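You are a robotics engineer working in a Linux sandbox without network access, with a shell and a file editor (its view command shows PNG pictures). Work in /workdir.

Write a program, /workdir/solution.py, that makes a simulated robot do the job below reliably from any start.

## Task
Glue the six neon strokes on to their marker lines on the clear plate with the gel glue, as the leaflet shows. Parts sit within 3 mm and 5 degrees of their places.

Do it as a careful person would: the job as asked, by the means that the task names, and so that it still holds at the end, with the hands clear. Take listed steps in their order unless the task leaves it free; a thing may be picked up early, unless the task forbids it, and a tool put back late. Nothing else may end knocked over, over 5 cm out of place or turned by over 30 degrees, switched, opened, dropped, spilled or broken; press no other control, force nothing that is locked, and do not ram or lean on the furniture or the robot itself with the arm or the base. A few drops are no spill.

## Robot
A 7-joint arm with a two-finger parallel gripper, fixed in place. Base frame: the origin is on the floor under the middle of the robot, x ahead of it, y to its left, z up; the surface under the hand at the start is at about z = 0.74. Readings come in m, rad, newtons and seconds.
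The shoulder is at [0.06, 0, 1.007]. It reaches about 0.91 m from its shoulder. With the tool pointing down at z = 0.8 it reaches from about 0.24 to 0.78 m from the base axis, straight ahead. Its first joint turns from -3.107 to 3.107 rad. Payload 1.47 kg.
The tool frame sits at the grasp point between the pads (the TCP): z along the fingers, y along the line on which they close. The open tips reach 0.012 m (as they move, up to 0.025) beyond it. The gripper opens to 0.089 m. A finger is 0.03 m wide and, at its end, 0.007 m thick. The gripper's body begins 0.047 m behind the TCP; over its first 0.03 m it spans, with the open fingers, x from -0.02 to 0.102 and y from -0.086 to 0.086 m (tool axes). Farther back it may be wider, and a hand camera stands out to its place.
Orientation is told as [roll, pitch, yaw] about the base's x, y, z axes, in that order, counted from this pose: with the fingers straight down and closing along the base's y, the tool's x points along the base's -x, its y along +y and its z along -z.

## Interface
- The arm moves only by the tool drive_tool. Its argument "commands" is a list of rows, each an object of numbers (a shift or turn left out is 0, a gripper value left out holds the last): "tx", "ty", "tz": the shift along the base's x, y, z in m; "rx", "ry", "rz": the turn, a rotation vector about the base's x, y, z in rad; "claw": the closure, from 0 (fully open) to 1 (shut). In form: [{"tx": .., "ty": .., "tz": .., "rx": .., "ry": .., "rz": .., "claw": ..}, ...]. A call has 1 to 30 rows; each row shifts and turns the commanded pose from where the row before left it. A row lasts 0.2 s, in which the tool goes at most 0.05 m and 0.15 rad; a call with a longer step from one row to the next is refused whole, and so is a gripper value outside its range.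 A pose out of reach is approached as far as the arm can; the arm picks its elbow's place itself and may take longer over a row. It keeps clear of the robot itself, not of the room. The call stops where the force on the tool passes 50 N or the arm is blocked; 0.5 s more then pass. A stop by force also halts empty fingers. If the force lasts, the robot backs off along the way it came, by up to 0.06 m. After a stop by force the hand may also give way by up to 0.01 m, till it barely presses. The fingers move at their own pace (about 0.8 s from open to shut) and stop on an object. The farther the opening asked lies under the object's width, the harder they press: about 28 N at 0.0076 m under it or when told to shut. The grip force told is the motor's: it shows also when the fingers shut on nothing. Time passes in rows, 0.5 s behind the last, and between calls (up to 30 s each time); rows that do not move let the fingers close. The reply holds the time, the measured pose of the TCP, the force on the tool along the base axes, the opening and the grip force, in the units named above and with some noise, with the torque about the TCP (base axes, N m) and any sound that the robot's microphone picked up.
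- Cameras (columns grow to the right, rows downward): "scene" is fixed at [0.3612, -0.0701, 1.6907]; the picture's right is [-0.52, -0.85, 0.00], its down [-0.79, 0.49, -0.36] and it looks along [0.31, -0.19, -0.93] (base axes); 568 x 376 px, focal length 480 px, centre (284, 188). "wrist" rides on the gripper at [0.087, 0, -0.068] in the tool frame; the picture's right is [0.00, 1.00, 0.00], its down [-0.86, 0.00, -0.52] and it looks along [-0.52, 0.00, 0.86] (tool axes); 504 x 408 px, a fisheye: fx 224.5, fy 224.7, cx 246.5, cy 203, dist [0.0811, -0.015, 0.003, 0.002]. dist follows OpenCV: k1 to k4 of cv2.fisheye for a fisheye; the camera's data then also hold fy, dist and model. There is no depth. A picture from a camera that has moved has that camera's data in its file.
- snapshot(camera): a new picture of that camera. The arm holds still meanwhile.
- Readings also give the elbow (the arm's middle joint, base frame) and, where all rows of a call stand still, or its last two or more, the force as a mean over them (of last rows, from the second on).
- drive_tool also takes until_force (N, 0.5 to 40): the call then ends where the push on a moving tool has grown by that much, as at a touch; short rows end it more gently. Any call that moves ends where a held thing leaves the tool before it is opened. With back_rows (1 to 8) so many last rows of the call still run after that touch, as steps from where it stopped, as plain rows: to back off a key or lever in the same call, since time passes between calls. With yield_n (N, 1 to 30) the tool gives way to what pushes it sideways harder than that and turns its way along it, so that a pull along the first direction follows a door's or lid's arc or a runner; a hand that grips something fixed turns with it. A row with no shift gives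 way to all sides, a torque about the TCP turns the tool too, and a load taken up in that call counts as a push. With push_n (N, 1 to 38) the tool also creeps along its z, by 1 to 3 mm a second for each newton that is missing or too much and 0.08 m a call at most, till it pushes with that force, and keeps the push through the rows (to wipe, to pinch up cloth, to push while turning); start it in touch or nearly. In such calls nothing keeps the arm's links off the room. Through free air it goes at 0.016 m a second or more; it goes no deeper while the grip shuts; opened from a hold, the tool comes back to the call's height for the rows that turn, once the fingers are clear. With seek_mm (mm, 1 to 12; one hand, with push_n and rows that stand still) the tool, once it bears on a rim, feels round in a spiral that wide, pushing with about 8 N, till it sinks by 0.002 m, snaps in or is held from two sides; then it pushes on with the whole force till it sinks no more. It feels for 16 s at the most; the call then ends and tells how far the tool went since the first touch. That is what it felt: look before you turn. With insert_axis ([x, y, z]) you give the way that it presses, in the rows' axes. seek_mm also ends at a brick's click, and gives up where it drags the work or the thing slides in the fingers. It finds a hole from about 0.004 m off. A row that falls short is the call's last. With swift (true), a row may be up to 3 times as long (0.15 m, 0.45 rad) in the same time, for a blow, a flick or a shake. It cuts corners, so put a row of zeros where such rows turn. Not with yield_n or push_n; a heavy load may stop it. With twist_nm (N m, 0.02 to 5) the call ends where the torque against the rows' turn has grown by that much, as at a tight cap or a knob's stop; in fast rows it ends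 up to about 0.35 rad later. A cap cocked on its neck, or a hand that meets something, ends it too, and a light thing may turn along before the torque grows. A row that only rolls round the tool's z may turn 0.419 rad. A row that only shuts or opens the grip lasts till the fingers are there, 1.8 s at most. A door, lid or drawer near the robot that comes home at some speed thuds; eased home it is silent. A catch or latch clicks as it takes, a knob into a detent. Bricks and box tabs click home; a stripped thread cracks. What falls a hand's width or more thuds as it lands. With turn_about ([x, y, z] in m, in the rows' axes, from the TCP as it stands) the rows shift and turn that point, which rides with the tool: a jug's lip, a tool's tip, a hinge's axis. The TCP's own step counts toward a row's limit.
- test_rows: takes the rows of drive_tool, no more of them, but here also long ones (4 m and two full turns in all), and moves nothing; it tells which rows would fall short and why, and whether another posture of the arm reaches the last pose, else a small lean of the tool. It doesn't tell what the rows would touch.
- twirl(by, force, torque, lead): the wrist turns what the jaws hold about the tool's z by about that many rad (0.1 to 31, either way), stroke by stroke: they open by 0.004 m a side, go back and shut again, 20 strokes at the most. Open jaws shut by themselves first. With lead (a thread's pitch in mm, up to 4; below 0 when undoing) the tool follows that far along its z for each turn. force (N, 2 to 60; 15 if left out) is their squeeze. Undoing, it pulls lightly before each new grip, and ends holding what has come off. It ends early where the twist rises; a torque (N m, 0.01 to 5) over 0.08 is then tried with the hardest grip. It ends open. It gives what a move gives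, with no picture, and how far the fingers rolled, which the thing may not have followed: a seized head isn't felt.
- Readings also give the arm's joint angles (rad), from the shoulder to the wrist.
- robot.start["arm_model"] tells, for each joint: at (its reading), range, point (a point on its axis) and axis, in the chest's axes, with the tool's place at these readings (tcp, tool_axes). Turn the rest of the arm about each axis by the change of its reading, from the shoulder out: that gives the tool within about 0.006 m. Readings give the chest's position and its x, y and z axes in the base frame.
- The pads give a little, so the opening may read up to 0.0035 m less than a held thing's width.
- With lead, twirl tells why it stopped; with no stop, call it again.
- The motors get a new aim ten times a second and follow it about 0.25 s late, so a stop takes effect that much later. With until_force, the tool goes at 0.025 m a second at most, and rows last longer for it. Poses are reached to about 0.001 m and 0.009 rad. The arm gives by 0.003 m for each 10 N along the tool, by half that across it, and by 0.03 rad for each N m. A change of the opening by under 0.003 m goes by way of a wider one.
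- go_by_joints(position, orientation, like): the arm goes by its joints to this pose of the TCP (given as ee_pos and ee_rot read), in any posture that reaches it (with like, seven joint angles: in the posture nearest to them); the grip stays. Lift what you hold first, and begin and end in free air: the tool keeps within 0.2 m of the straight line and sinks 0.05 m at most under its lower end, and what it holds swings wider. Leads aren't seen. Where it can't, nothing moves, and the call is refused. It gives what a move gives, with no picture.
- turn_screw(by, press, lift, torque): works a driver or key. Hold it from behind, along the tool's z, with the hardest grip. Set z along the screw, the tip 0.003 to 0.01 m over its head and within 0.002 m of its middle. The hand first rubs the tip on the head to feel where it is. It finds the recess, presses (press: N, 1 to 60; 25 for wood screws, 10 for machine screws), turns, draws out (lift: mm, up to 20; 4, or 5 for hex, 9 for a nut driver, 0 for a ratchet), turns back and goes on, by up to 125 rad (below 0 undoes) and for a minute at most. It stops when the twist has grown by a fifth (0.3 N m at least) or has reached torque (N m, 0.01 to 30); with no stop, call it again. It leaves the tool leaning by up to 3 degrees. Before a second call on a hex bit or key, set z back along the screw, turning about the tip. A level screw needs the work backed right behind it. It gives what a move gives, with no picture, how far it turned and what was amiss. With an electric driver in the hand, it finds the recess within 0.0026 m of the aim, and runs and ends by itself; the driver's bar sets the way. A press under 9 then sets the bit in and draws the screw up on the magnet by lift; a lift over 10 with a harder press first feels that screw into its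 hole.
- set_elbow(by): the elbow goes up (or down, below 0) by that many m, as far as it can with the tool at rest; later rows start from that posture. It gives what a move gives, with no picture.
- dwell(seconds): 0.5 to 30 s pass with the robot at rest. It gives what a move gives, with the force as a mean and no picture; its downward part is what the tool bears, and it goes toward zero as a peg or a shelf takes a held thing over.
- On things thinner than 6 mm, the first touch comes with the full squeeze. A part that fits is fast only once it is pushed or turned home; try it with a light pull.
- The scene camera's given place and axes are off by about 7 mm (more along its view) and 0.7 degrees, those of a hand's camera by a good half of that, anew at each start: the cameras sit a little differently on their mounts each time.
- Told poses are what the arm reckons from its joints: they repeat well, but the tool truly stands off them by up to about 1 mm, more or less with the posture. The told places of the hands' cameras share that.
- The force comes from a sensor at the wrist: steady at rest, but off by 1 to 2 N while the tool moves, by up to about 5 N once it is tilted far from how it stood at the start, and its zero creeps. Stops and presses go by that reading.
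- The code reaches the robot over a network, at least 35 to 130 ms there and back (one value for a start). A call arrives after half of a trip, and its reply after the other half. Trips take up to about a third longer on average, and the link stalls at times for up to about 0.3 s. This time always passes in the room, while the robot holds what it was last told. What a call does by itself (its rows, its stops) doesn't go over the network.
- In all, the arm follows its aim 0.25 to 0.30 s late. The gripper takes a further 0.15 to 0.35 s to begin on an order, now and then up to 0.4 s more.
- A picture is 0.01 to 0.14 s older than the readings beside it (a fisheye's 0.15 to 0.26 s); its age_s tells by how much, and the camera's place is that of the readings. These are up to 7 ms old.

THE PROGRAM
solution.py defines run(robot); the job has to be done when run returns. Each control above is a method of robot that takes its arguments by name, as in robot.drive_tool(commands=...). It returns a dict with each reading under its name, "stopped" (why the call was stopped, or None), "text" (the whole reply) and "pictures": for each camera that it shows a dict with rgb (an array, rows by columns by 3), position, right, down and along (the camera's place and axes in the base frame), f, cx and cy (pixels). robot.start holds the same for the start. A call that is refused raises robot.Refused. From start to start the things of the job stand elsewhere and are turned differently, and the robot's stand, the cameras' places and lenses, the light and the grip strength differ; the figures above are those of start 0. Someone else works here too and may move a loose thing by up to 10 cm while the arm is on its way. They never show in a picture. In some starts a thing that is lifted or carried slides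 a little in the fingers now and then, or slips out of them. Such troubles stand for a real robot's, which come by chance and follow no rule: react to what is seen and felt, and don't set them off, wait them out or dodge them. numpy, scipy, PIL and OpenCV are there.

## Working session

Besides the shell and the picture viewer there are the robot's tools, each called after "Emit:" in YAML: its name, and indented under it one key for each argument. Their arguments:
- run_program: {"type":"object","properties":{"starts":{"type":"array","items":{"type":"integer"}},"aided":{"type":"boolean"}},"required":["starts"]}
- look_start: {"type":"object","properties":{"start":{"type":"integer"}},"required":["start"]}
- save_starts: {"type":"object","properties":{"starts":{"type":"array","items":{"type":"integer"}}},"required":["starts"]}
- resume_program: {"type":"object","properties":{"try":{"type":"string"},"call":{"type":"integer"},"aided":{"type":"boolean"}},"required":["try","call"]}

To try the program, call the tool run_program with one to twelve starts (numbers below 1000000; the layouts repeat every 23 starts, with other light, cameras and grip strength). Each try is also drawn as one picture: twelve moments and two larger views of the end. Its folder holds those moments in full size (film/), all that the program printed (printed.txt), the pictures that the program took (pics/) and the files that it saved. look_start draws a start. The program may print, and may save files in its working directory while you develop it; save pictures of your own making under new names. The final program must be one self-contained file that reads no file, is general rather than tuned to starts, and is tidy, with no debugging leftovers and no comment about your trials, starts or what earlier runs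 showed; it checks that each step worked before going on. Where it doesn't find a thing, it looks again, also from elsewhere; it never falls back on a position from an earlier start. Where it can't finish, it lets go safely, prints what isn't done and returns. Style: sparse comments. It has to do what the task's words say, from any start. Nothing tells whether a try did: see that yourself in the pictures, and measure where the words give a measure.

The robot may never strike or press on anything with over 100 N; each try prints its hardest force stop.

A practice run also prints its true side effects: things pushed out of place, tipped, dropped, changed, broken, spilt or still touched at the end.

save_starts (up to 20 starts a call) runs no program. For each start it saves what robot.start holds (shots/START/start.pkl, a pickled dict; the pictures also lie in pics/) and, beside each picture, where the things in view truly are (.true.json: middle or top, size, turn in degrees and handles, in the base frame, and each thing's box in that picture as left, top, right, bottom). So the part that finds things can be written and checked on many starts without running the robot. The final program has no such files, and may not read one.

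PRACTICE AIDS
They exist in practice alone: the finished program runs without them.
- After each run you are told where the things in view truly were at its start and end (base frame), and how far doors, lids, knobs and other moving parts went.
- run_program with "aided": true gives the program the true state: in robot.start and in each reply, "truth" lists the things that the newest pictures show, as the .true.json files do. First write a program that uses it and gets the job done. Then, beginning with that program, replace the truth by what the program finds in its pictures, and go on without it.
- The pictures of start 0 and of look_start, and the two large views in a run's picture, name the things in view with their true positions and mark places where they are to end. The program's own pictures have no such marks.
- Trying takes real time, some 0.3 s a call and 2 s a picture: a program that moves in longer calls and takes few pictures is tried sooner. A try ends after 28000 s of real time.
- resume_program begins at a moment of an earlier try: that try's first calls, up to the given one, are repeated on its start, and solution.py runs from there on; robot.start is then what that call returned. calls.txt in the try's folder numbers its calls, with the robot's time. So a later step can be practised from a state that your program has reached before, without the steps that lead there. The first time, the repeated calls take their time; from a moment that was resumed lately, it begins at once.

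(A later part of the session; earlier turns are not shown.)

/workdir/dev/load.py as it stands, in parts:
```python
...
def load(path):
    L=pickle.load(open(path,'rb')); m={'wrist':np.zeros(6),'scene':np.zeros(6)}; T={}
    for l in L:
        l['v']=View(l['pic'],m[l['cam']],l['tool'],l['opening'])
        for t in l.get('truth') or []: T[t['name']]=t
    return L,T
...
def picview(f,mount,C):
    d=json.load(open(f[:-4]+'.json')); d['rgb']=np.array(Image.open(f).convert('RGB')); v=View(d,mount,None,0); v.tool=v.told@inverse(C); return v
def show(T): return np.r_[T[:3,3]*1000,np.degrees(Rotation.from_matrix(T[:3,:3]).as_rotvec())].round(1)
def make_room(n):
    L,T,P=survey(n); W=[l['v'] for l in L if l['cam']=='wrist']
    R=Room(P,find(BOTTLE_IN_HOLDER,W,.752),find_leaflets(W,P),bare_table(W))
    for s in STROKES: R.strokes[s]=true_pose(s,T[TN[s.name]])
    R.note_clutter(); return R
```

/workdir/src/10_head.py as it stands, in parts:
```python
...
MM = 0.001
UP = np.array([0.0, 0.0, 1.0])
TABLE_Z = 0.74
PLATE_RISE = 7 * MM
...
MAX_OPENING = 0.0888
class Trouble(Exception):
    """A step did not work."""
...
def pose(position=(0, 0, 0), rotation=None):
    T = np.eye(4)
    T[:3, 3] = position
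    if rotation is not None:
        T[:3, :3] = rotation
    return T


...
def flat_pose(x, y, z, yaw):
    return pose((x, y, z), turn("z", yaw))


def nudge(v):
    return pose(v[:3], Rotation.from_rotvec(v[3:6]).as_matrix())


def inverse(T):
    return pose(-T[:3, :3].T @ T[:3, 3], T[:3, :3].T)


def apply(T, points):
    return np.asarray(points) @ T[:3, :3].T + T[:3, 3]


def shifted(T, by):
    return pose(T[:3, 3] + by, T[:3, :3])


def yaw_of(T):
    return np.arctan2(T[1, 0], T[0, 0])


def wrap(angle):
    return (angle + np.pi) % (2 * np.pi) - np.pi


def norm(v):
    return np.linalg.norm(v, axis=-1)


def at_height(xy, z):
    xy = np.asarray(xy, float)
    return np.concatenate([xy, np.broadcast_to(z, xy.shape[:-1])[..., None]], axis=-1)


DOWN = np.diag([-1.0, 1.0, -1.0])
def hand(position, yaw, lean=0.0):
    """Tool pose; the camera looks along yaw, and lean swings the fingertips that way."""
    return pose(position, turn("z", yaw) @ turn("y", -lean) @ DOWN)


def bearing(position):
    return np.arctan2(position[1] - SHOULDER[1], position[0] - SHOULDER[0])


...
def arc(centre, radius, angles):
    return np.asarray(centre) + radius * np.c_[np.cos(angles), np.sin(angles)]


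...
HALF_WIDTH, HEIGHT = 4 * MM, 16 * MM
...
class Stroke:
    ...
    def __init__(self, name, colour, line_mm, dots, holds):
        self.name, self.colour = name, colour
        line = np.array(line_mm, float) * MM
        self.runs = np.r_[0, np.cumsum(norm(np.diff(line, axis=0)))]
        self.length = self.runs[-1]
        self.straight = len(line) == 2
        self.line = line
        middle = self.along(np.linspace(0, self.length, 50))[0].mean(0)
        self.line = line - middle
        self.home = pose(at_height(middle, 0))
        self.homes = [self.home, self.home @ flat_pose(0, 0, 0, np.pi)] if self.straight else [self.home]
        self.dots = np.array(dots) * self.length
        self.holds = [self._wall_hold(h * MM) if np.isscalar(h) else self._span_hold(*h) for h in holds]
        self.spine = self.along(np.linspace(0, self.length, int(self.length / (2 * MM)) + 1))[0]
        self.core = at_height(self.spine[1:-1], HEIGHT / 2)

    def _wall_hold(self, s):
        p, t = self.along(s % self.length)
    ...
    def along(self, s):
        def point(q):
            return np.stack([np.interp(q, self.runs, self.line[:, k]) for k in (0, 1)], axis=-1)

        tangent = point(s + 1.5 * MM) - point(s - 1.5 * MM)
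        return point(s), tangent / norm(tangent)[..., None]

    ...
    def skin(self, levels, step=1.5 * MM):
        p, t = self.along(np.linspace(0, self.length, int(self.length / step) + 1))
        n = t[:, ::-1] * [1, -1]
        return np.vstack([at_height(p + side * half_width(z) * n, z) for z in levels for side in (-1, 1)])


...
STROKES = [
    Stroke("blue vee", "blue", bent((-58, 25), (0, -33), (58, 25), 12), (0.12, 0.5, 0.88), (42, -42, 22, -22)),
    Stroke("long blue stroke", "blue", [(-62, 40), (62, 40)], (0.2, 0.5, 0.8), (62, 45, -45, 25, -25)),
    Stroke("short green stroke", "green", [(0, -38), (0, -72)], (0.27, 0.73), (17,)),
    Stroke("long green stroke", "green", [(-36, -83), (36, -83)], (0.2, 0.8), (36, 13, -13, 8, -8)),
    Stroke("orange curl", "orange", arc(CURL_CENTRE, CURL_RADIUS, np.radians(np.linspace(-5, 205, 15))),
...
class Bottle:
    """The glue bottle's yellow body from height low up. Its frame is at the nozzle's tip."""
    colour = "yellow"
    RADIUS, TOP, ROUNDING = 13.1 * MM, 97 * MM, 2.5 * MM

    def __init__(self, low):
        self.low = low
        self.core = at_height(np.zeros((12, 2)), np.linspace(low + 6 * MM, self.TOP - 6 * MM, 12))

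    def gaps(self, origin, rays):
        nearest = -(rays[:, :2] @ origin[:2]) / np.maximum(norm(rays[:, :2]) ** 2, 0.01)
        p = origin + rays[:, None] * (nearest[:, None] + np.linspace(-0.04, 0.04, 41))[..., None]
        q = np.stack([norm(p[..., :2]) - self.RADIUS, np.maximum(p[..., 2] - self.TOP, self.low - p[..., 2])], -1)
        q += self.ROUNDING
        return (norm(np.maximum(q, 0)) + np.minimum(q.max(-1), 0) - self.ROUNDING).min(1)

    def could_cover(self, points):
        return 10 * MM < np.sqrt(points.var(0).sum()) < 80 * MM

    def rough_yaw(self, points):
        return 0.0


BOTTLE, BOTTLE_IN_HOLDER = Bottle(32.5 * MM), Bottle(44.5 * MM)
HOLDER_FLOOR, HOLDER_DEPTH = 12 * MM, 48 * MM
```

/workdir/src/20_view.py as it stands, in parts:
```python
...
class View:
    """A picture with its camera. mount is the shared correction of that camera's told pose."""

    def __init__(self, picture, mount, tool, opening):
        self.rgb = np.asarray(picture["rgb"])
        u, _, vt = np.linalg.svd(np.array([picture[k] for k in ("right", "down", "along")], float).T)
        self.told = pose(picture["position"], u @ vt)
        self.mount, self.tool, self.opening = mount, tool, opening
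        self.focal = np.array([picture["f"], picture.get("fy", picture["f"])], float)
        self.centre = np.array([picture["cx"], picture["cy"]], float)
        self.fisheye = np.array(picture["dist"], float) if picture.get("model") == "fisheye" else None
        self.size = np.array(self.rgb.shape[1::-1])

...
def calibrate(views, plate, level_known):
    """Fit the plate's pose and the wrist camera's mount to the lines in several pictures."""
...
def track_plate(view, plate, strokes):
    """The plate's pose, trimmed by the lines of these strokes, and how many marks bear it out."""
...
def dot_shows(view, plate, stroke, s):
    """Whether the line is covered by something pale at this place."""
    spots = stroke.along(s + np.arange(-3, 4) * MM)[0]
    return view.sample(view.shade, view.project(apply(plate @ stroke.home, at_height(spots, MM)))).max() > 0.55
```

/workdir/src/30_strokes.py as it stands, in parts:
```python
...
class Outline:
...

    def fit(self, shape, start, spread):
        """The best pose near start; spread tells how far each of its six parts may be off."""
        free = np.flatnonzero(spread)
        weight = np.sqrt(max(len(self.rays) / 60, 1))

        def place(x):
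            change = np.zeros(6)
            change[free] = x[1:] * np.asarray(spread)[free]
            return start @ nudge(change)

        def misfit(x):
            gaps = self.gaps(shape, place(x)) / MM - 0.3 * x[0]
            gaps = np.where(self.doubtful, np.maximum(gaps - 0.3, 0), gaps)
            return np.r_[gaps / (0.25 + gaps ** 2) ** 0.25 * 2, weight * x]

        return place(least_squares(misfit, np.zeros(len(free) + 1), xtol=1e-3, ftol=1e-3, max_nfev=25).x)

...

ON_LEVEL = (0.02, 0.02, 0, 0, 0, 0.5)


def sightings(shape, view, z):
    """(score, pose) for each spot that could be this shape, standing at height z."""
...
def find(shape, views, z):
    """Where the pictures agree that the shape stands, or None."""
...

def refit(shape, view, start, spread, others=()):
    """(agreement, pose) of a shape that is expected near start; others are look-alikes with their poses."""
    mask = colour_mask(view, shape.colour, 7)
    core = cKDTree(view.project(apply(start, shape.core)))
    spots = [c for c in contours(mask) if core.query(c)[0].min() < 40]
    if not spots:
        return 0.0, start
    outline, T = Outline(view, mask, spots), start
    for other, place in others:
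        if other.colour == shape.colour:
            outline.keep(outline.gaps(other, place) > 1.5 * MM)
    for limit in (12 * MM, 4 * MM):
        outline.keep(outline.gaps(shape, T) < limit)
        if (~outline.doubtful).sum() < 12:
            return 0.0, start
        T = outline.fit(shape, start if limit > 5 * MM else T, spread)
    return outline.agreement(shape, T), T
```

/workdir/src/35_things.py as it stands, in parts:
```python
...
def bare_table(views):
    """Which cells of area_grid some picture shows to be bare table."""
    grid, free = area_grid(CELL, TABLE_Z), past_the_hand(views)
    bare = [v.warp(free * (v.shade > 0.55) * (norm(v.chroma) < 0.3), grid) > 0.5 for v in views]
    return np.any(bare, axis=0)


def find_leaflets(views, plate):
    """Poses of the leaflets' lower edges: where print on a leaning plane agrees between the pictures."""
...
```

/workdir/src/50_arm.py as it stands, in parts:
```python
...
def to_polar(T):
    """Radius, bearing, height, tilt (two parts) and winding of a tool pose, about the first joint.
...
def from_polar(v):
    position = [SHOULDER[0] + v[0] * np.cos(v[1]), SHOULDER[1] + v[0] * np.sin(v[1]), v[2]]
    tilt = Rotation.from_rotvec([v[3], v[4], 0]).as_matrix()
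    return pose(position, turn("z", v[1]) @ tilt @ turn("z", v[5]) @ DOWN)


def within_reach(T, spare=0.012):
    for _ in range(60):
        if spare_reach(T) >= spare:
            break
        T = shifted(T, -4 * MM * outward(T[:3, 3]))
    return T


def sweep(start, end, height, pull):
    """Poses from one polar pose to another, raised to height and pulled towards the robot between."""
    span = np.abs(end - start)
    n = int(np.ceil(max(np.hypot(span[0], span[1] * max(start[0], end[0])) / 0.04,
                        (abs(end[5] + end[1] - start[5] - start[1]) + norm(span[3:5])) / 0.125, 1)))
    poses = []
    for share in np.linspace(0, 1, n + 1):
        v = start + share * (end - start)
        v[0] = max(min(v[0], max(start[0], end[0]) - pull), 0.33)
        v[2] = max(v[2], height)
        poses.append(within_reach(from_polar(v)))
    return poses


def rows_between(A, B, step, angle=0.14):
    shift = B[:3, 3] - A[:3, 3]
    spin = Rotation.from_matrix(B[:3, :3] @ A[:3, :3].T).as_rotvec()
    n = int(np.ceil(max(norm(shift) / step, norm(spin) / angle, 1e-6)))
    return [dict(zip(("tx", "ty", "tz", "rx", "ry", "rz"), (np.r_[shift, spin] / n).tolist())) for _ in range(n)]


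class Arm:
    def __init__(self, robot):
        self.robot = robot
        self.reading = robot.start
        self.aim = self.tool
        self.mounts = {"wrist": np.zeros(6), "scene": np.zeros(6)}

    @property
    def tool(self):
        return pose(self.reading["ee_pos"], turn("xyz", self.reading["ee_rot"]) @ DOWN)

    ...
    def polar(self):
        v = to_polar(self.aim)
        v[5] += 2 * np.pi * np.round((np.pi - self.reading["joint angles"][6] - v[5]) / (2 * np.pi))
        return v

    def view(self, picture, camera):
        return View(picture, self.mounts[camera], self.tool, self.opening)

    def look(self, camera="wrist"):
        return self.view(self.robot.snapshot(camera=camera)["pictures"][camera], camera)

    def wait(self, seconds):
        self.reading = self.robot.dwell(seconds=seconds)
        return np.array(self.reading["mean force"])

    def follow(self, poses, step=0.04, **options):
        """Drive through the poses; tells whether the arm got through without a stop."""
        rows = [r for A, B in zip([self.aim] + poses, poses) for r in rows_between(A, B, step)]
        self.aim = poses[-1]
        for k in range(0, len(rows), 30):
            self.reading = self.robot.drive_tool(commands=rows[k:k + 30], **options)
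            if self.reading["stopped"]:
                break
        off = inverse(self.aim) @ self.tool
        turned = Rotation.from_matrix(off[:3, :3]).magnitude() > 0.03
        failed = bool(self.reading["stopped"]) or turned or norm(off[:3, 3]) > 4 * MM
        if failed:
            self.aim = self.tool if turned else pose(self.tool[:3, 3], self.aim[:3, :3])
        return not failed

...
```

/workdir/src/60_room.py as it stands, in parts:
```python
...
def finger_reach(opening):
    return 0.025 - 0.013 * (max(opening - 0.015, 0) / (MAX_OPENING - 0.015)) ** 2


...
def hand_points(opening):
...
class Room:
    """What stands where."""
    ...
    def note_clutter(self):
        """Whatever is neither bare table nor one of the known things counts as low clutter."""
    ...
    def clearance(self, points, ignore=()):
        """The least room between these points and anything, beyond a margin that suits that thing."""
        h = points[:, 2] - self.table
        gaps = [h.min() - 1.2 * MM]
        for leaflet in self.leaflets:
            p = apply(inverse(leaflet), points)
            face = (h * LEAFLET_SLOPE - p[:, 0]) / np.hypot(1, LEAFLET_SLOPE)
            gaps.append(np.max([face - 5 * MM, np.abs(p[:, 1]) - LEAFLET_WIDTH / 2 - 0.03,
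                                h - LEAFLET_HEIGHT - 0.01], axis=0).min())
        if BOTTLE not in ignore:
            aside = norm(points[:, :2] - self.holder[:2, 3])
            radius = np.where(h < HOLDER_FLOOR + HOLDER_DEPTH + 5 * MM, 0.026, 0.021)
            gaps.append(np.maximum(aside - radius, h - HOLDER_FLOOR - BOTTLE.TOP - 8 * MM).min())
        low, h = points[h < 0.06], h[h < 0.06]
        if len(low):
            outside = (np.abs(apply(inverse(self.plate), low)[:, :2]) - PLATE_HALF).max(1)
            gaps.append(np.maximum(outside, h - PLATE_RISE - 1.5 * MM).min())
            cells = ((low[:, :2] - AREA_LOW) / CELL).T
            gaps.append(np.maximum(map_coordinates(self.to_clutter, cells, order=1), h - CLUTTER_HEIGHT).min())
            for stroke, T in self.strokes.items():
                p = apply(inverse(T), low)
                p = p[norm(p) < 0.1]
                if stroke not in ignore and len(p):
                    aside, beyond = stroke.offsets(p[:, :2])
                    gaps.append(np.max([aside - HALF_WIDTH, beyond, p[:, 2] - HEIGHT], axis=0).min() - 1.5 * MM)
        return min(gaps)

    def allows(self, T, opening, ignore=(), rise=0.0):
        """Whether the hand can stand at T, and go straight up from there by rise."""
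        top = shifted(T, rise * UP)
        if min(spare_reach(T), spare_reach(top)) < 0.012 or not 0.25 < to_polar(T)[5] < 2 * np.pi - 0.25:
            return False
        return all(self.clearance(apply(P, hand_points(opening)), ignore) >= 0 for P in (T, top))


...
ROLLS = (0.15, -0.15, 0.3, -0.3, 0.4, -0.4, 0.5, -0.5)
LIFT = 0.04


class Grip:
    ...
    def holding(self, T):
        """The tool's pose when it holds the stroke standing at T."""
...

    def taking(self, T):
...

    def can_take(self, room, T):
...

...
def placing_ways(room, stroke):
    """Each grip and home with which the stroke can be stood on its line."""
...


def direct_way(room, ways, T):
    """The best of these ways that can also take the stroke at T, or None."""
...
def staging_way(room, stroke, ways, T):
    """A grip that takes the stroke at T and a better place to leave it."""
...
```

```bash
cd /workdir; python3 - <<'E'
p='/workdir/src/50_arm.py'; s=open(p).read()
s=s.replace("v[0] = max(min(v[0], max(start[0], end[0]) - pull), 0.33)","v[0] = min(v[0], max(max(start[0], end[0]) - pull, 0.4))")
a=s.index('def rows_between'); b=s.index('class Arm')
s=s[:a]+'''def change(A, B):
    return np.r_[B[:3, 3] - A[:3, 3], Rotation.from_matrix(B[:3, :3] @ A[:3, :3].T).as_rotvec()]


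def in_steps(poses, step):
    """The way through these poses, cut into steps that fit a row."""
    way = poses[:1]
    for A, B in zip(poses, poses[1:]):
        d = change(A, B)
        n = int(np.ceil(max(norm(d[:3]) / step, norm(d[3:]) / 0.14) - 1e-6))
        way += [pose(A[:3, 3] + d[:3] * k / n, Rotation.from_rotvec(d[3:] * k / n).as_matrix() @ A[:3, :3])
                for k in range(1, n + 1)]
    return way


def rows_for(poses):
    return [dict(zip(("tx", "ty", "tz", "rx", "ry", "rz"), change(A, B).tolist())) for A, B in zip(poses, poses[1:])]


def claw(opening):
    return float(np.clip(1 - opening / MAX_OPENING, 0, 1))


'''+s[b:]
a=s.index('    def follow(')
s=s[:a]+'''    def follow(self, poses, step=0.045, opening=None, rest=0, **options):
        """Drive through the poses, then rest for some rows; tells whether the arm got there."""
        rows = rows_for(in_steps([self.aim] + poses, step)) + [{"tz": 0.0} for _ in range(rest)] or [{"tz": 0.0}]
        if opening is not None:
            rows[0]["claw"] = claw(opening)
        self.aim = poses[-1]
        for k in range(0, len(rows), 30):
            self.reading = self.robot.drive_tool(commands=rows[k:k + 30], **options)
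            if self.reading["stopped"]:
                break
        off = change(self.aim, self.tool)
        failed = bool(self.reading["stopped"]) or norm(off[:3]) > 4 * MM or norm(off[3:]) > 0.03
        if failed:
            self.aim = self.tool if norm(off[3:]) > 0.03 else shifted(self.aim, off[:3])
        return not failed

    def move(self, poses, step=0.045, **options):
        if not self.follow(poses, step, **options):
            raise Trouble(f"the arm did not get there ({self.reading['stopped'] or 'out of reach'})")

    def rise(self, height, **options):
        self.move([shifted(self.aim, height * UP)], 0.02, **options)

    def feel(self, goal, force=2.0, step=2.5 * MM):
        """Go gently towards the goal; tells whether something was touched."""
        return not self.follow([goal], step, until_force=force)

    def refold(self, T):
        """Go by the joints into the plain posture, elbow up."""
        v = to_polar(T)
        self.reading = self.robot.go_by_joints(
            position=T[:3, 3].tolist(), like=[v[1], 0.2, 0.0, 1.8, 0.0, 1.1, np.pi - v[5]],
            orientation=Rotation.from_matrix(T[:3, :3] @ DOWN).as_euler("xyz").tolist())
        self.aim = self.tool

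    def can_follow(self, poses):
        picks = [self.aim] + poses[::-1][::len(poses) // 30 + 1][::-1]
        return "fall short" not in self.robot.test_rows(commands=rows_for(picks))["text"]

    def settle(self, point, goal):
        """Trim the aim until this point of the tool frame stands at the goal."""
        for _ in range(2):
            error = goal - apply(self.tool, point)
            if norm(error) < 0.7 * MM:
                break
            self.move([shifted(self.aim, 0.8 * error)])

    def fingers(self, opening):
        self.reading = self.robot.drive_tool(commands=[{"claw": claw(opening)}])
'''
s=s.replace('''    def view(self, picture, camera):
        return View(picture, self.mounts[camera], self.tool, self.opening)''','''    def view(self, picture, camera):
        return View(picture, self.mounts[camera], self.tool)''')
s=s.replace('''        return self.view(self.robot.snapshot(camera=camera)["pictures"][camera], camera)''','''        return dbg_look(self, camera)  # dbg
        return self.view(self.robot.snapshot(camera=camera)["pictures"][camera], camera)''')
open(p,'w').write(s)
p='/workdir/src/20_view.py'; s=open(p).read()
s=s.replace("def __init__(self, picture, mount, tool, opening):","def __init__(self, picture, mount, tool):").replace("self.mount, self.tool, self.opening = mount, tool, opening","self.mount, self.tool = mount, tool")
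open(p,'w').write(s)
p='/workdir/dev/load.py'; s=open(p).read()
s=s.replace("l['tool'],l['opening'])","l['tool'])").replace("View(d,mount,None,0)","View(d,mount,None)")
open(p,'w').write(s)
p='/workdir/src/60_room.py'; s=open(p).read()
a=s.index('        if BOTTLE not in ignore:'); b=s.index('        low, h = points')
s=s[:a]+'''        aside = norm(points[:, :2] - self.holder[:2, 3])
        gaps.append(np.maximum(aside - 0.026, h - HOLDER_FLOOR - HOLDER_DEPTH - 2 * MM).min())
        if BOTTLE not in ignore:
            gaps.append(np.maximum(aside - 0.021, h - HOLDER_FLOOR - BOTTLE.TOP - 8 * MM).min())
'''+s[b:]
s+='''

def bottle_ways(room, dots):
    """Hand poses, in the bottle's frame, and windings that reach the holder and all these dots."""
    for lean in np.arange(0.4, 0.95, 0.05):
        grip = hand((0, 0, BOTTLE_GRIP_HEIGHT), 0, lean)
        for winding in (0.3, -0.3, 0.6, -0.6):
            if all(room.allows(bottle_at(p, winding) @ grip, 0.05, [BOTTLE], rise)
                   for p, rise in [(room.holder[:3, 3], BOTTLE_LIFT)] + [(p, LIFT) for p in dots]):
                yield grip, winding


def bottle_at(tip, winding):
    return flat_pose(*tip, bearing(tip) + winding)
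'''
s=s.replace("LIFT = 0.04\n","LIFT = 0.04\nBOTTLE_GRIP_HEIGHT, BOTTLE_LIFT = 0.084, 0.06\n")
open(p,'w').write(s)
E
cat > src/70_job.py <<'E'
# ---------------------------------------------------------------- the job

WET_TIME, SET_TIME = 55.0, 16.5
HOVER = 0.06
# winding, lean, and the hand's place from the plate: ahead, to the left, up
WIDE_VIEWS = [(0.3, 0.0, -0.17, -0.17, 0.25), (0.3, 0.0, -0.17, 0.19, 0.25), (0.3, 0.3, -0.03, 0.28, 0.22),
              (0.3, 0.3, -0.03, 0.0, 0.22), (0.3, 0.3, -0.05, -0.26, 0.22)]
CLOSE_VIEWS = [(0.4, 0.35, -0.03, -0.01, 0.12), (0.4, -0.2, 0.02, 0.01, 0.09), (2.0, 0.0, -0.01, 0.02, 0.09),
               (3.3, 0.0, -0.03, 0.0, 0.11), (4.6, 0.0, 0.0, -0.02, 0.09)]


def viewpoint(plate, winding, lean, *offset):
    p = plate[:3, 3] + offset
    return within_reach(hand(p, bearing(p) + winding, lean))


def offset_between(A, B):
    d = change(A, B)
    return norm(d[:3]), norm(d[3:])


class Job:
    def __init__(self, robot):
        self.arm = Arm(robot)
        self.room = None
        self.glued = []
        self.held = None
        self.in_hand = None
        self.dot_rounds = dict.fromkeys(STROKES, 0)

    @property
    def loose(self):
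        return [s for s in STROKES if s not in self.glued]

    # ------------------------------------------------------------ getting about

    def route(self, goal, opening):
        """The lowest clear way to the goal."""
        points = hand_points(round(max(opening, self.arm.opening), 3))
        if self.held:
            points = np.vstack([points, apply(self.in_hand, self.held.hull)])
        for height, pull in ((0.065, 0), (0.1, 0), (0.1, 0.05), (0.15, 0.03), (0.15, 0.09), (0.22, 0.16)):
            across = sweep(self.arm.polar, to_polar(goal), self.room.table + height, pull)
            way = in_steps([self.arm.aim, *across, goal], 0.045)
            gaps = [self.room.clearance(apply(T, points), [self.held]) for T in way]
            ends = np.minimum(gaps[0] + 2 * MM * np.arange(len(way)), gaps[-1] + 2 * MM * np.arange(len(way))[::-1])
            if np.all(gaps >= np.minimum(ends, 8 * MM) - 1e-6):
                break
        return way

    def travel(self, goal, opening=None):
        way = self.route(goal, opening or 0)
        if not self.arm.can_follow(way):
            dbg("cannot follow", self.arm.reading["joint angles"])  # dbg
            self.refold(to_polar(goal))
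            way = self.route(goal, opening or 0)
        self.arm.move(way, opening=opening, rest=1)

    def refold(self, towards):
        """Go up and back, and from there by the joints into the plain posture."""
        here = self.arm.polar
        high = np.array([0.45, here[1], 1.0, 0, 0, np.clip(here[5], 0.3, 2 * np.pi - 0.3)])
        self.arm.follow(self.route(from_polar(high), 0))
        high[[1, 5]] = towards[[1, 5]]
        self.arm.refold(from_polar(high))

    def pictures(self, plate, places):
        views = []
        for place in places:
            goal = viewpoint(plate, *place)
            if self.room:
                self.travel(goal, 0.0)
            else:
                self.arm.move(sweep(self.arm.polar, to_polar(goal), 0.9, 0) + [goal], opening=0.0, rest=2)
            views.append(self.arm.look())
        return views

    # ------------------------------------------------------------ looking round

    def spot_plate(self):
        arm = self.arm
        spots = [spot_plate(arm.view(p, name)) for name, p in arm.robot.start["pictures"].items()]
        for b in (0.0, 0.6, -0.6):
            if max(spots)[0] > 0.6:
                break
            arm.refold(from_polar([0.45, b, 1.05, 0, 0, 0.4]))
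            arm.wait(0.5)
            spots += [spot_plate(arm.look(name)) for name in arm.mounts]
        score, x, y, yaw = max(spots)
        if score < 0.5:
            raise Trouble("the marked plate is not to be seen")
        return flat_pose(x, y, TABLE_Z + PLATE_RISE, yaw)

    def feel_level(self, plate):
        """The plate's height, by a touch of the shut fingers on a bare part of it."""
        spot = apply(plate, (0.065, -0.045, finger_reach(0) + 8 * MM))
        goal = hand(spot, bearing(spot) + 4.6)
        self.arm.move(sweep(self.arm.polar, to_polar(goal), spot[2] + 0.03, 0) + [goal], rest=1)
        if not self.arm.feel(shifted(goal, -0.02 * UP), step=1.5 * MM):
            raise Trouble("the plate was not felt")
        force = self.arm.wait(0.5)
        level = self.arm.tool[2, 3] - finger_reach(0)
        dbg("level", round(level, 4), "fit", round(plate[2, 3], 4), force)  # dbg
        self.arm.rise(0.07)
        return level

    def survey(self):
        plate = self.spot_plate()
        self.arm.refold(from_polar([0.42, bearing(plate[:3, 3]), 1.0, 0, 0, 0.3]))
        views = self.pictures(plate, WIDE_VIEWS + CLOSE_VIEWS)
        plate = calibrate(views, plate, False)
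        plate[2, 3] = self.feel_level(plate)
        plate = calibrate(views, plate, True)
        holder = find(BOTTLE_IN_HOLDER, views, plate[2, 3] - PLATE_RISE + HOLDER_FLOOR)
        if holder is None:
            raise Trouble("the glue bottle is not to be seen")
        self.room = Room(plate, holder, find_leaflets(views, plate), bare_table(views))
        self.find_strokes(views)
        dbg_survey(self, views)  # dbg

    def find_strokes(self, views):
        for stroke in self.loose:
            T = find(stroke, views, self.room.table)
            self.room.strokes.pop(stroke, None)
            if T is not None:
                self.room.strokes[stroke] = T
        self.room.note_clutter()

    def search(self, stroke):
        """Look the table over until the stroke is found."""
        for turn_by, aside in ((0, 0), (0.5, 0.07), (-0.6, -0.07)):
            views = self.pictures(self.room.plate, [(w + turn_by, lean, x, y + aside, z)
                                                    for w, lean, x, y, z in WIDE_VIEWS])
            self.room.bare |= bare_table(views)
            self.find_strokes(views)
            if stroke in self.room.strokes:
                return
        raise Trouble(f"the {stroke.name} is not to be seen")

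    def trim_plate(self, view):
        plate, marks = track_plate(view, self.room.plate, self.loose)
        dbg("plate", marks, show(inverse(self.room.plate) @ plate)[[0, 1, 5]])  # dbg
        if marks >= 8:
            self.room.plate = plate
            for stroke in self.glued:
                self.room.strokes[stroke] = plate @ stroke.home

    def others(self, stroke):
        return [(s, T) for s, T in self.room.strokes.items() if s is not stroke]

    # ------------------------------------------------------------ holding things

    def grasp(self, thing, width, in_hand):
        self.arm.fingers(width - 7 * MM)
        if not -4 * MM < self.arm.opening - width < 3 * MM:
            self.arm.fingers(width + 0.012)
            raise Trouble(f"the fingers did not close on the {thing.name}")
        self.held, self.in_hand, self.width = thing, in_hand, width

    def release(self, opening):
        self.arm.fingers(opening)
        self.held = None

    def check_hold(self):
        """Look at how the held thing sits in the fingers now; gives the picture."""
        thing, view = self.held, self.arm.look()
        if self.arm.opening < self.width - 4.5 * MM:
            self.held = None
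            raise Trouble(f"the {thing.name} slipped out of the fingers")
        start = view.tool @ self.in_hand
        axes = start[:3, :3].T @ view.tool[:3, :3]
        for spread, enough in ((thing.seated, 0.8), (SLID, 0.5)):
            score, T = refit(thing, view, start, spread, self.others(thing), axes)
            dbg("hold", thing.name, round(score, 2), show(inverse(view.tool) @ T @ inverse(self.in_hand)), round(self.arm.opening, 4), dbg_err(thing, T))  # dbg
            if score > enough:
                self.in_hand = inverse(view.tool) @ T
                return view
        raise Trouble(f"the {thing.name} does not show in the fingers")

    # ------------------------------------------------------------ the glue

    def take_bottle(self, grip, winding):
        arm, room = self.arm, self.room
        goal = bottle_at(room.holder[:3, 3], winding) @ grip
        self.travel(goal @ pose((0, 0, -HOVER)), 0.05)
        score, holder = refit(BOTTLE_IN_HOLDER, arm.look(), room.holder, (0.01, 0.01, 0, 0, 0, 0))
        dbg("holder", round(score, 2), show(inverse(room.holder) @ holder)[:2], dbg_err(BOTTLE, holder))  # dbg
        if score < 0.6:
            raise Trouble("the glue bottle is not in its holder")
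        room.holder = holder
        standing = bottle_at(holder[:3, 3], winding)
        arm.move([standing @ grip], 0.02)
        arm.settle((0, 0, 0), (standing @ grip)[:3, 3])
        self.grasp(BOTTLE, 2 * BOTTLE.RADIUS, inverse(grip))
        room.holder = pose(apply(arm.tool, self.in_hand[:3, 3]))
        dbg("gripped", arm.reading["wrist_force"])  # dbg
        arm.rise(BOTTLE_LIFT)

    def nozzle_at(self, tip, winding):
        return bottle_at(tip, winding) @ inverse(self.in_hand)

    def return_bottle(self, winding):
        arm, floor = self.arm, self.room.holder[:3, 3]
        self.travel(self.nozzle_at(floor + BOTTLE_LIFT * UP, winding))
        self.check_hold()
        arm.move([self.nozzle_at(floor + h * UP, winding) for h in (BOTTLE_LIFT, 0.021)], 0.02)
        arm.feel(self.nozzle_at(floor - 2 * MM * UP, winding), force=3, step=5 * MM)
        short = apply(arm.tool, self.in_hand[:3, 3])[2] - floor[2]
        dbg("returned", round(short * 1000, 1), arm.reading["wrist_force"])  # dbg
        if short > 6 * MM:
            arm.rise(BOTTLE_LIFT - short)
            raise Trouble("the bottle did not go into its holder")
        self.release(0.05)
        arm.move([arm.aim @ pose((0, 0, -HOVER))], 0.03)

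    def dot_glue(self, stroke, next_winding):
        """Dot the stroke's line and put the bottle back; gives the time of the first dot."""
        arm, room = self.arm, self.room
        runs = stroke.dots + (0, 4, -4)[self.dot_rounds[stroke] % 3] * MM
        self.dot_rounds[stroke] += 1

        def dots():
            return apply(room.plate @ stroke.home, at_height(stroke.along(runs)[0], 0))

        grip, winding = min(islice(bottle_ways(room, dots()), 4), default=(None, None),
                            key=lambda way: abs(way[1] % (2 * np.pi) - next_winding) + 10 * abs(way[1]))
        if grip is None:
            raise Trouble("the glue bottle is out of reach")
        self.winding = winding
        self.take_bottle(grip, winding)
        self.travel(self.nozzle_at(dots()[0] + 0.03 * UP, winding))
        self.trim_plate(self.check_hold())
        first = None
        for dot in dots():
            over = self.nozzle_at(dot + 0.025 * UP, winding)
            arm.move([shifted(arm.aim, (over[2, 3] - arm.aim[2, 3]) * UP), over, shifted(over, -0.02 * UP)], 0.025)
            first = first or arm.time
            if not arm.feel(shifted(over, -0.033 * UP)):
                raise Trouble("the nozzle did not touch the plate")
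            dbg("dot", show(inverse(pose(dot)) @ arm.tool @ self.in_hand)[:3], arm.reading["wrist_force"])  # dbg
        arm.move([shifted(arm.aim, 0.03 * UP), self.nozzle_at(dots().mean(0) + 0.05 * UP, winding)], 0.025, rest=1)
        view = self.check_hold()
        seen = sum(dot_shows(view, room.plate, stroke, s) for s in runs)
        dbg("dots seen", seen, "of", len(runs))  # dbg
        self.return_bottle(winding)
        if seen < len(runs) - 1:
            raise Trouble("the glue dots do not show on the line")
        return first

    # ------------------------------------------------------------ the strokes

    def approach(self, stroke, choose):
        """Hover over the stroke and see just where it stands; gives what choose makes of its pose."""
        room = self.room
        for _ in range(4):
            if stroke not in room.strokes:
                self.search(stroke)
            T = room.strokes[stroke]
            grip, aim = choose(T)
            self.travel(within_reach(shifted(grip.taking(T), HOVER * UP)), grip.spread)
            view = self.arm.look()
            score, seen = refit(stroke, view, T, ON_LEVEL, self.others(stroke))
            dbg("over", stroke.name, round(score, 2), show(inverse(T) @ seen)[[0, 1, 5]], dbg_err(stroke, seen), "cost", round(grip.cost, 2))  # dbg
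            if score < 0.75:
                seen = find(stroke, [view], room.table)
            if seen is None:
                del room.strokes[stroke]
                continue
            room.strokes[stroke] = seen
            distance, angle = offset_between(T, seen)
            if score >= 0.75 and distance < 0.01 and angle < 0.15 and grip.can_take(room, seen):
                return grip, aim
        raise Trouble(f"the {stroke.name} could not be approached")

    def take(self, grip):
        arm, stroke = self.arm, grip.stroke
        T = self.room.strokes[stroke]
        goal = grip.taking(T)
        near = shifted(goal, 0.016 * UP)
        arm.move([shifted(goal, LIFT * UP), near], 0.02)
        arm.settle((0, 0, 0), near[:3, 3])
        if arm.feel(shifted(arm.aim, -0.016 * UP), force=3, step=4 * MM):
            arm.rise(LIFT)
            raise Trouble(f"the fingers met something at the {stroke.name}")
        in_hand = inverse(grip.holding(T))
        if not grip.roll:
            missed = (inverse(goal) @ arm.tool)[:3, 3] * [1, 0, 1]
            in_hand = shifted(in_hand, -missed)
        self.grasp(stroke, grip.width, in_hand)
        dbg("took", show(inverse(goal) @ arm.tool), arm.reading["wrist_force"])  # dbg
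        del self.room.strokes[stroke]
        arm.rise(LIFT)

    def lower(self, T):
        """Stand the held stroke at T and let go of it; gives the pose it is seen in."""
        arm, stroke = self.arm, self.held
        goal = T @ inverse(self.in_hand)
        if not self.room.clearance(apply(goal, hand_points(round(self.width + 0.003, 3))), [stroke]) > -1.5 * MM:
            raise Trouble(f"the {stroke.name} sits too badly in the fingers")
        arm.move([shifted(goal, max(arm.aim[2, 3] - goal[2, 3], 4 * MM) * UP), shifted(goal, 4 * MM * UP)], 0.02)
        arm.settle(self.in_hand[:3, 3], T[:3, 3] + 4 * MM * UP)
        if not arm.feel(shifted(arm.aim, -9 * MM * UP), step=1.5 * MM):
            raise Trouble(f"the {stroke.name} did not touch down")
        dbg("down", show(inverse(T) @ arm.tool @ self.in_hand), arm.reading["wrist_force"])  # dbg
        self.release(self.width + 0.005)
        self.room.strokes[stroke] = T
        view = arm.look()
        score, seen = refit(stroke, view, T, (0.003, 0.003, 0, 0, 0, 0.1), self.others(stroke))
        dbg("stands", round(score, 2), show(inverse(T) @ seen)[[0, 1, 5]], dbg_err(stroke, seen))  # dbg
        self.room.strokes[stroke] = seen
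        return view, seen

    def carry(self, T):
        self.travel(shifted(T @ inverse(self.in_hand), LIFT * UP))
        return self.check_hold()

    def lay_ready(self, stroke, ways):
        """Look the stroke over and, if it cannot go to its line as it lies, lay it somewhere better."""
        def choose(T):
            way = direct_way(self.room, ways, T)
            return (way[0], None) if way else staging_way(self.room, stroke, ways, T)

        for _ in range(3):
            grip, rest = self.approach(stroke, choose)
            if rest is None:
                return grip
            self.take(grip)
            self.carry(rest)
            self.lower(rest)
            self.arm.rise(LIFT)
        raise Trouble(f"the {stroke.name} could not be laid ready")

    def holds_fast(self, stroke, free_force):
        """Pull lightly: a glued stroke brings the plate's weight with it."""
        arm = self.arm
        self.grasp(stroke, self.width, inverse(arm.tool) @ self.room.strokes[stroke])
        arm.rise(3 * MM)
        pull = free_force[2] - arm.wait(0.5)[2]
        dbg("pull", round(pull, 2))  # dbg
        if pull > 0.7:
            arm.rise(-3 * MM)
            self.release(self.width + 0.005)
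        return pull > 0.7

    def mount(self, stroke):
        arm, room = self.arm, self.room
        ways = placing_ways(room, stroke)

        def choose(T):
            way = direct_way(room, ways, T)
            if way is None:
                raise Trouble(f"the {stroke.name} no longer lies ready")
            return way

        if abs(arm.reading["joint angles"][2]) > 0.5:
            self.refold(arm.polar)
        self.lay_ready(stroke, ways)
        dry_at = self.dot_glue(stroke, arm.polar[5]) + WET_TIME
        grip, home = self.approach(stroke, choose)
        self.take(grip)
        self.trim_plate(self.carry(room.plate @ home))
        dbg("glue age", round(arm.time - dry_at + WET_TIME, 1))  # dbg
        if arm.time > dry_at - 4:
            raise Trouble("the glue is too old")
        view, seen = self.lower(room.plate @ home)
        free_force = arm.wait(SET_TIME)
        if not self.holds_fast(stroke, free_force):
            arm.rise(LIFT)
            raise Trouble(f"the {stroke.name} did not stick")
        self.glued.append(stroke)
        arm.rise(LIFT)

    def work(self):
        self.survey()
        for stroke in STROKES:
            dbg("====", stroke.name)  # dbg
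            self.mount(stroke)
        self.refold(self.arm.polar)


def run(robot):
    job = Job(robot)
    dbg_start(job)  # dbg
    try:
        job.work()
    except Trouble as trouble:
        print("not done:", trouble)
        job.arm.look()  # dbg
        job.arm.look("scene")  # dbg
    dbg_end(job)  # dbg
E
cat > dev/dbg.py <<'E'
import pickle
DBG = dict(log=[], out=[], truth={}, job=None)
TN = dict(zip([s.name for s in STROKES] + ['glue bottle'], ['blue neon vee', 'long blue neon stroke', 'short green neon stroke', 'long green neon stroke', 'orange neon curl', 'pink neon hook', 'gel glue bottle']))
np.set_printoptions(precision=2, suppress=True, linewidth=170)
def show(T): return np.r_[T[:3, 3] * 1000, np.degrees(Rotation.from_matrix(T[:3, :3]).as_rotvec())].round(1)
def dbg(*a):
    line = f"{DBG['job'].arm.time:6.1f} p{len(DBG['log']) - 1} " + ' '.join(map(str, a))
    DBG['out'].append(line); open('out.txt', 'a').write(line + '\n')
def dbg_start(job): DBG.update(job=job, log=[], out=[], truth={})
def dbg_look(arm, camera):
    r = arm.robot.snapshot(camera=camera); job = DBG['job']
    DBG['truth'] = {t['name']: t for t in r.get('truth') or []}
    DBG['log'].append(dict(cam=camera, pic=r['pictures'][camera], tool=arm.tool, opening=arm.opening, truth=r.get('truth'), time=arm.time, mount=arm.mounts['wrist'].copy(),
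        held=job.held and job.held.name, in_hand=job.in_hand, plate=job.room and job.room.plate, strokes=job.room and {s.name: T for s, T in job.room.strokes.items()}))
    return arm.view(r['pictures'][camera], camera)
def dbg_err(thing, T):
    t = DBG['truth'].get(TN[thing.name])
    if not t: return ''
    if thing is BOTTLE: return f"err {((apply(T, (0, 0, .0485)) - t['centre']) * 1000).round(1)} tilt {t['tilt']}"
    k = thing.skin([0.0])[:, :2]; c = apply(T, np.r_[(k.min(0) + k.max(0)) / 2, .008])
    dy = np.degrees(wrap(yaw_of(T) - np.radians(t['yaw']))); dy = (dy + 90) % 180 - 90 if thing.straight else dy
    return f"err {((c - t['centre']) * 1000).round(1)} {dy:.0f} tilt {t['tilt']}"
def dbg_survey(job, views):
    dbg('survey', show(job.room.plate), 'found', len(job.room.strokes), 'leaflets', [show(l)[[0, 1, 5]].tolist() for l in job.room.leaflets], 'mount', job.arm.mounts['wrist'] * 1000)
def dbg_end(job):
    pickle.dump(DBG['log'], open('log.pkl', 'wb'))
E
python3 - <<'E'
p='/workdir/src/30_strokes.py'; s=open(p).read()
s=s.replace('''    def fit(self, shape, start, spread):
        """The best pose near start; spread tells how far each of its six parts may be off."""''','''    def fit(self, shape, start, spread, axes=np.eye(3)):
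        """The best pose near start; spread tells how far it may be shifted and turned about these axes."""''')
s=s.replace('''            change = np.zeros(6)
            change[free] = x[1:] * np.asarray(spread)[free]
            return start @ nudge(change)''','''            step = np.zeros(6)
            step[free] = x[1:] * np.asarray(spread)[free]
            return start @ nudge(np.r_[axes @ step[:3], axes @ step[3:]])''')
s=s.replace("def refit(shape, view, start, spread, others=()):","def refit(shape, view, start, spread, others=(), axes=np.eye(3)):")
s=s.replace("else T, spread)","else T, spread, axes)")
s=s.replace("ON_LEVEL = (0.02, 0.02, 0, 0, 0, 0.5)\n","ON_LEVEL = (0.02, 0.02, 0, 0, 0, 0.5)\nSEATED = (1.5 * MM, MM, 0.7 * MM, 0.01, 0.015, 0.03)\nSLID = (8 * MM, MM, 6 * MM, 0.02, 0.2, 0.1)\n")
open(p,'w').write(s)
p='/workdir/src/70_job.py'; s=open(p).read()
s=s.replace("(thing.seated, 0.8)","(SEATED, 0.8)")
open(p,'w').write(s)
p='/workdir/src/10_head.py'; s=open(p).read()
s=s.replace("        self.core = at_height(self.spine[1:-1], HEIGHT / 2)\n","        self.core = at_height(self.spine[1:-1], HEIGHT / 2)\n        self.hull = self.skin([0.0], 5 * MM)\n")
s=s.replace('''    colour = "yellow"\n''','''    name, colour = "glue bottle", "yellow"\n''')
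s=s.replace("self.TOP - 6 * MM, 12))\n","self.TOP - 6 * MM, 12))\n        self.hull = np.vstack([(0, 0, 0), at_height(arc((0, 0), self.RADIUS, np.arange(6)), low)])\n")
open(p,'w').write(s)
E
cat > dev/build.sh <<'E'
#!/bin/bash
# build.sh [final | extra.py ...]
cd /workdir
python3 - "$@" <<'P'
import sys,glob
final=sys.argv[1:]==['final']
files=sorted(glob.glob('src/*.py'))+([] if final else ['dev/dbg.py']+sys.argv[1:])
text='\n\n\n'.join(open(f).read().strip('\n') for f in files)+'\n'
if final: text=''.join(l for l in text.splitlines(True) if not l.rstrip().endswith('# dbg'))
open('solution.py','w').write(text)
P
python3 -c "exec(open('/workdir/solution.py').read())"
E
dev/build.sh; python3 - <<'E'
import sys; sys.path.insert(0,'/workdir/dev')
from load import *
for n in (0,1,3,5,9,11,12,20):
    R=make_room(n); s=STROKES[5]; d=apply(R.plate@s.home,at_height(s.along(s.dots)[0],0))
    print(n,[(round(np.arccos(-g[2,2]),2),w) for g,w in islice(bottle_ways(R,d),4)])
E
```

```text
0 [(np.float64(0.6), 0.3), (np.float64(0.6), -0.3), (np.float64(0.65), 0.3), (np.float64(0.65), -0.3)]
1 [(np.float64(0.65), 0.3), (np.float64(0.65), -0.3), (np.float64(0.7), 0.3), (np.float64(0.7), -0.3)]
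3 [(np.float64(0.4), 0.3), (np.float64(0.4), -0.3), (np.float64(0.4), 0.6), (np.float64(0.4), -0.6)]
5 [(np.float64(0.4), 0.3), (np.float64(0.4), -0.3), (np.float64(0.4), 0.6), (np.float64(0.4), -0.6)]
9 [(np.float64(0.4), 0.3), (np.float64(0.4), -0.3), (np.float64(0.4), 0.6), (np.float64(0.4), -0.6)]
11 [(np.float64(0.4), 0.3), (np.float64(0.4), -0.3), (np.float64(0.4), 0.6), (np.float64(0.4), -0.6)]
12 [(np.float64(0.45), 0.3), (np.float64(0.45), -0.3), (np.float64(0.5), 0.3), (np.float64(0.5), -0.3)]
20 [(np.float64(0.4), 0.3), (np.float64(0.4), -0.3), (np.float64(0.4), 0.6), (np.float64(0.4), -0.6)]
```

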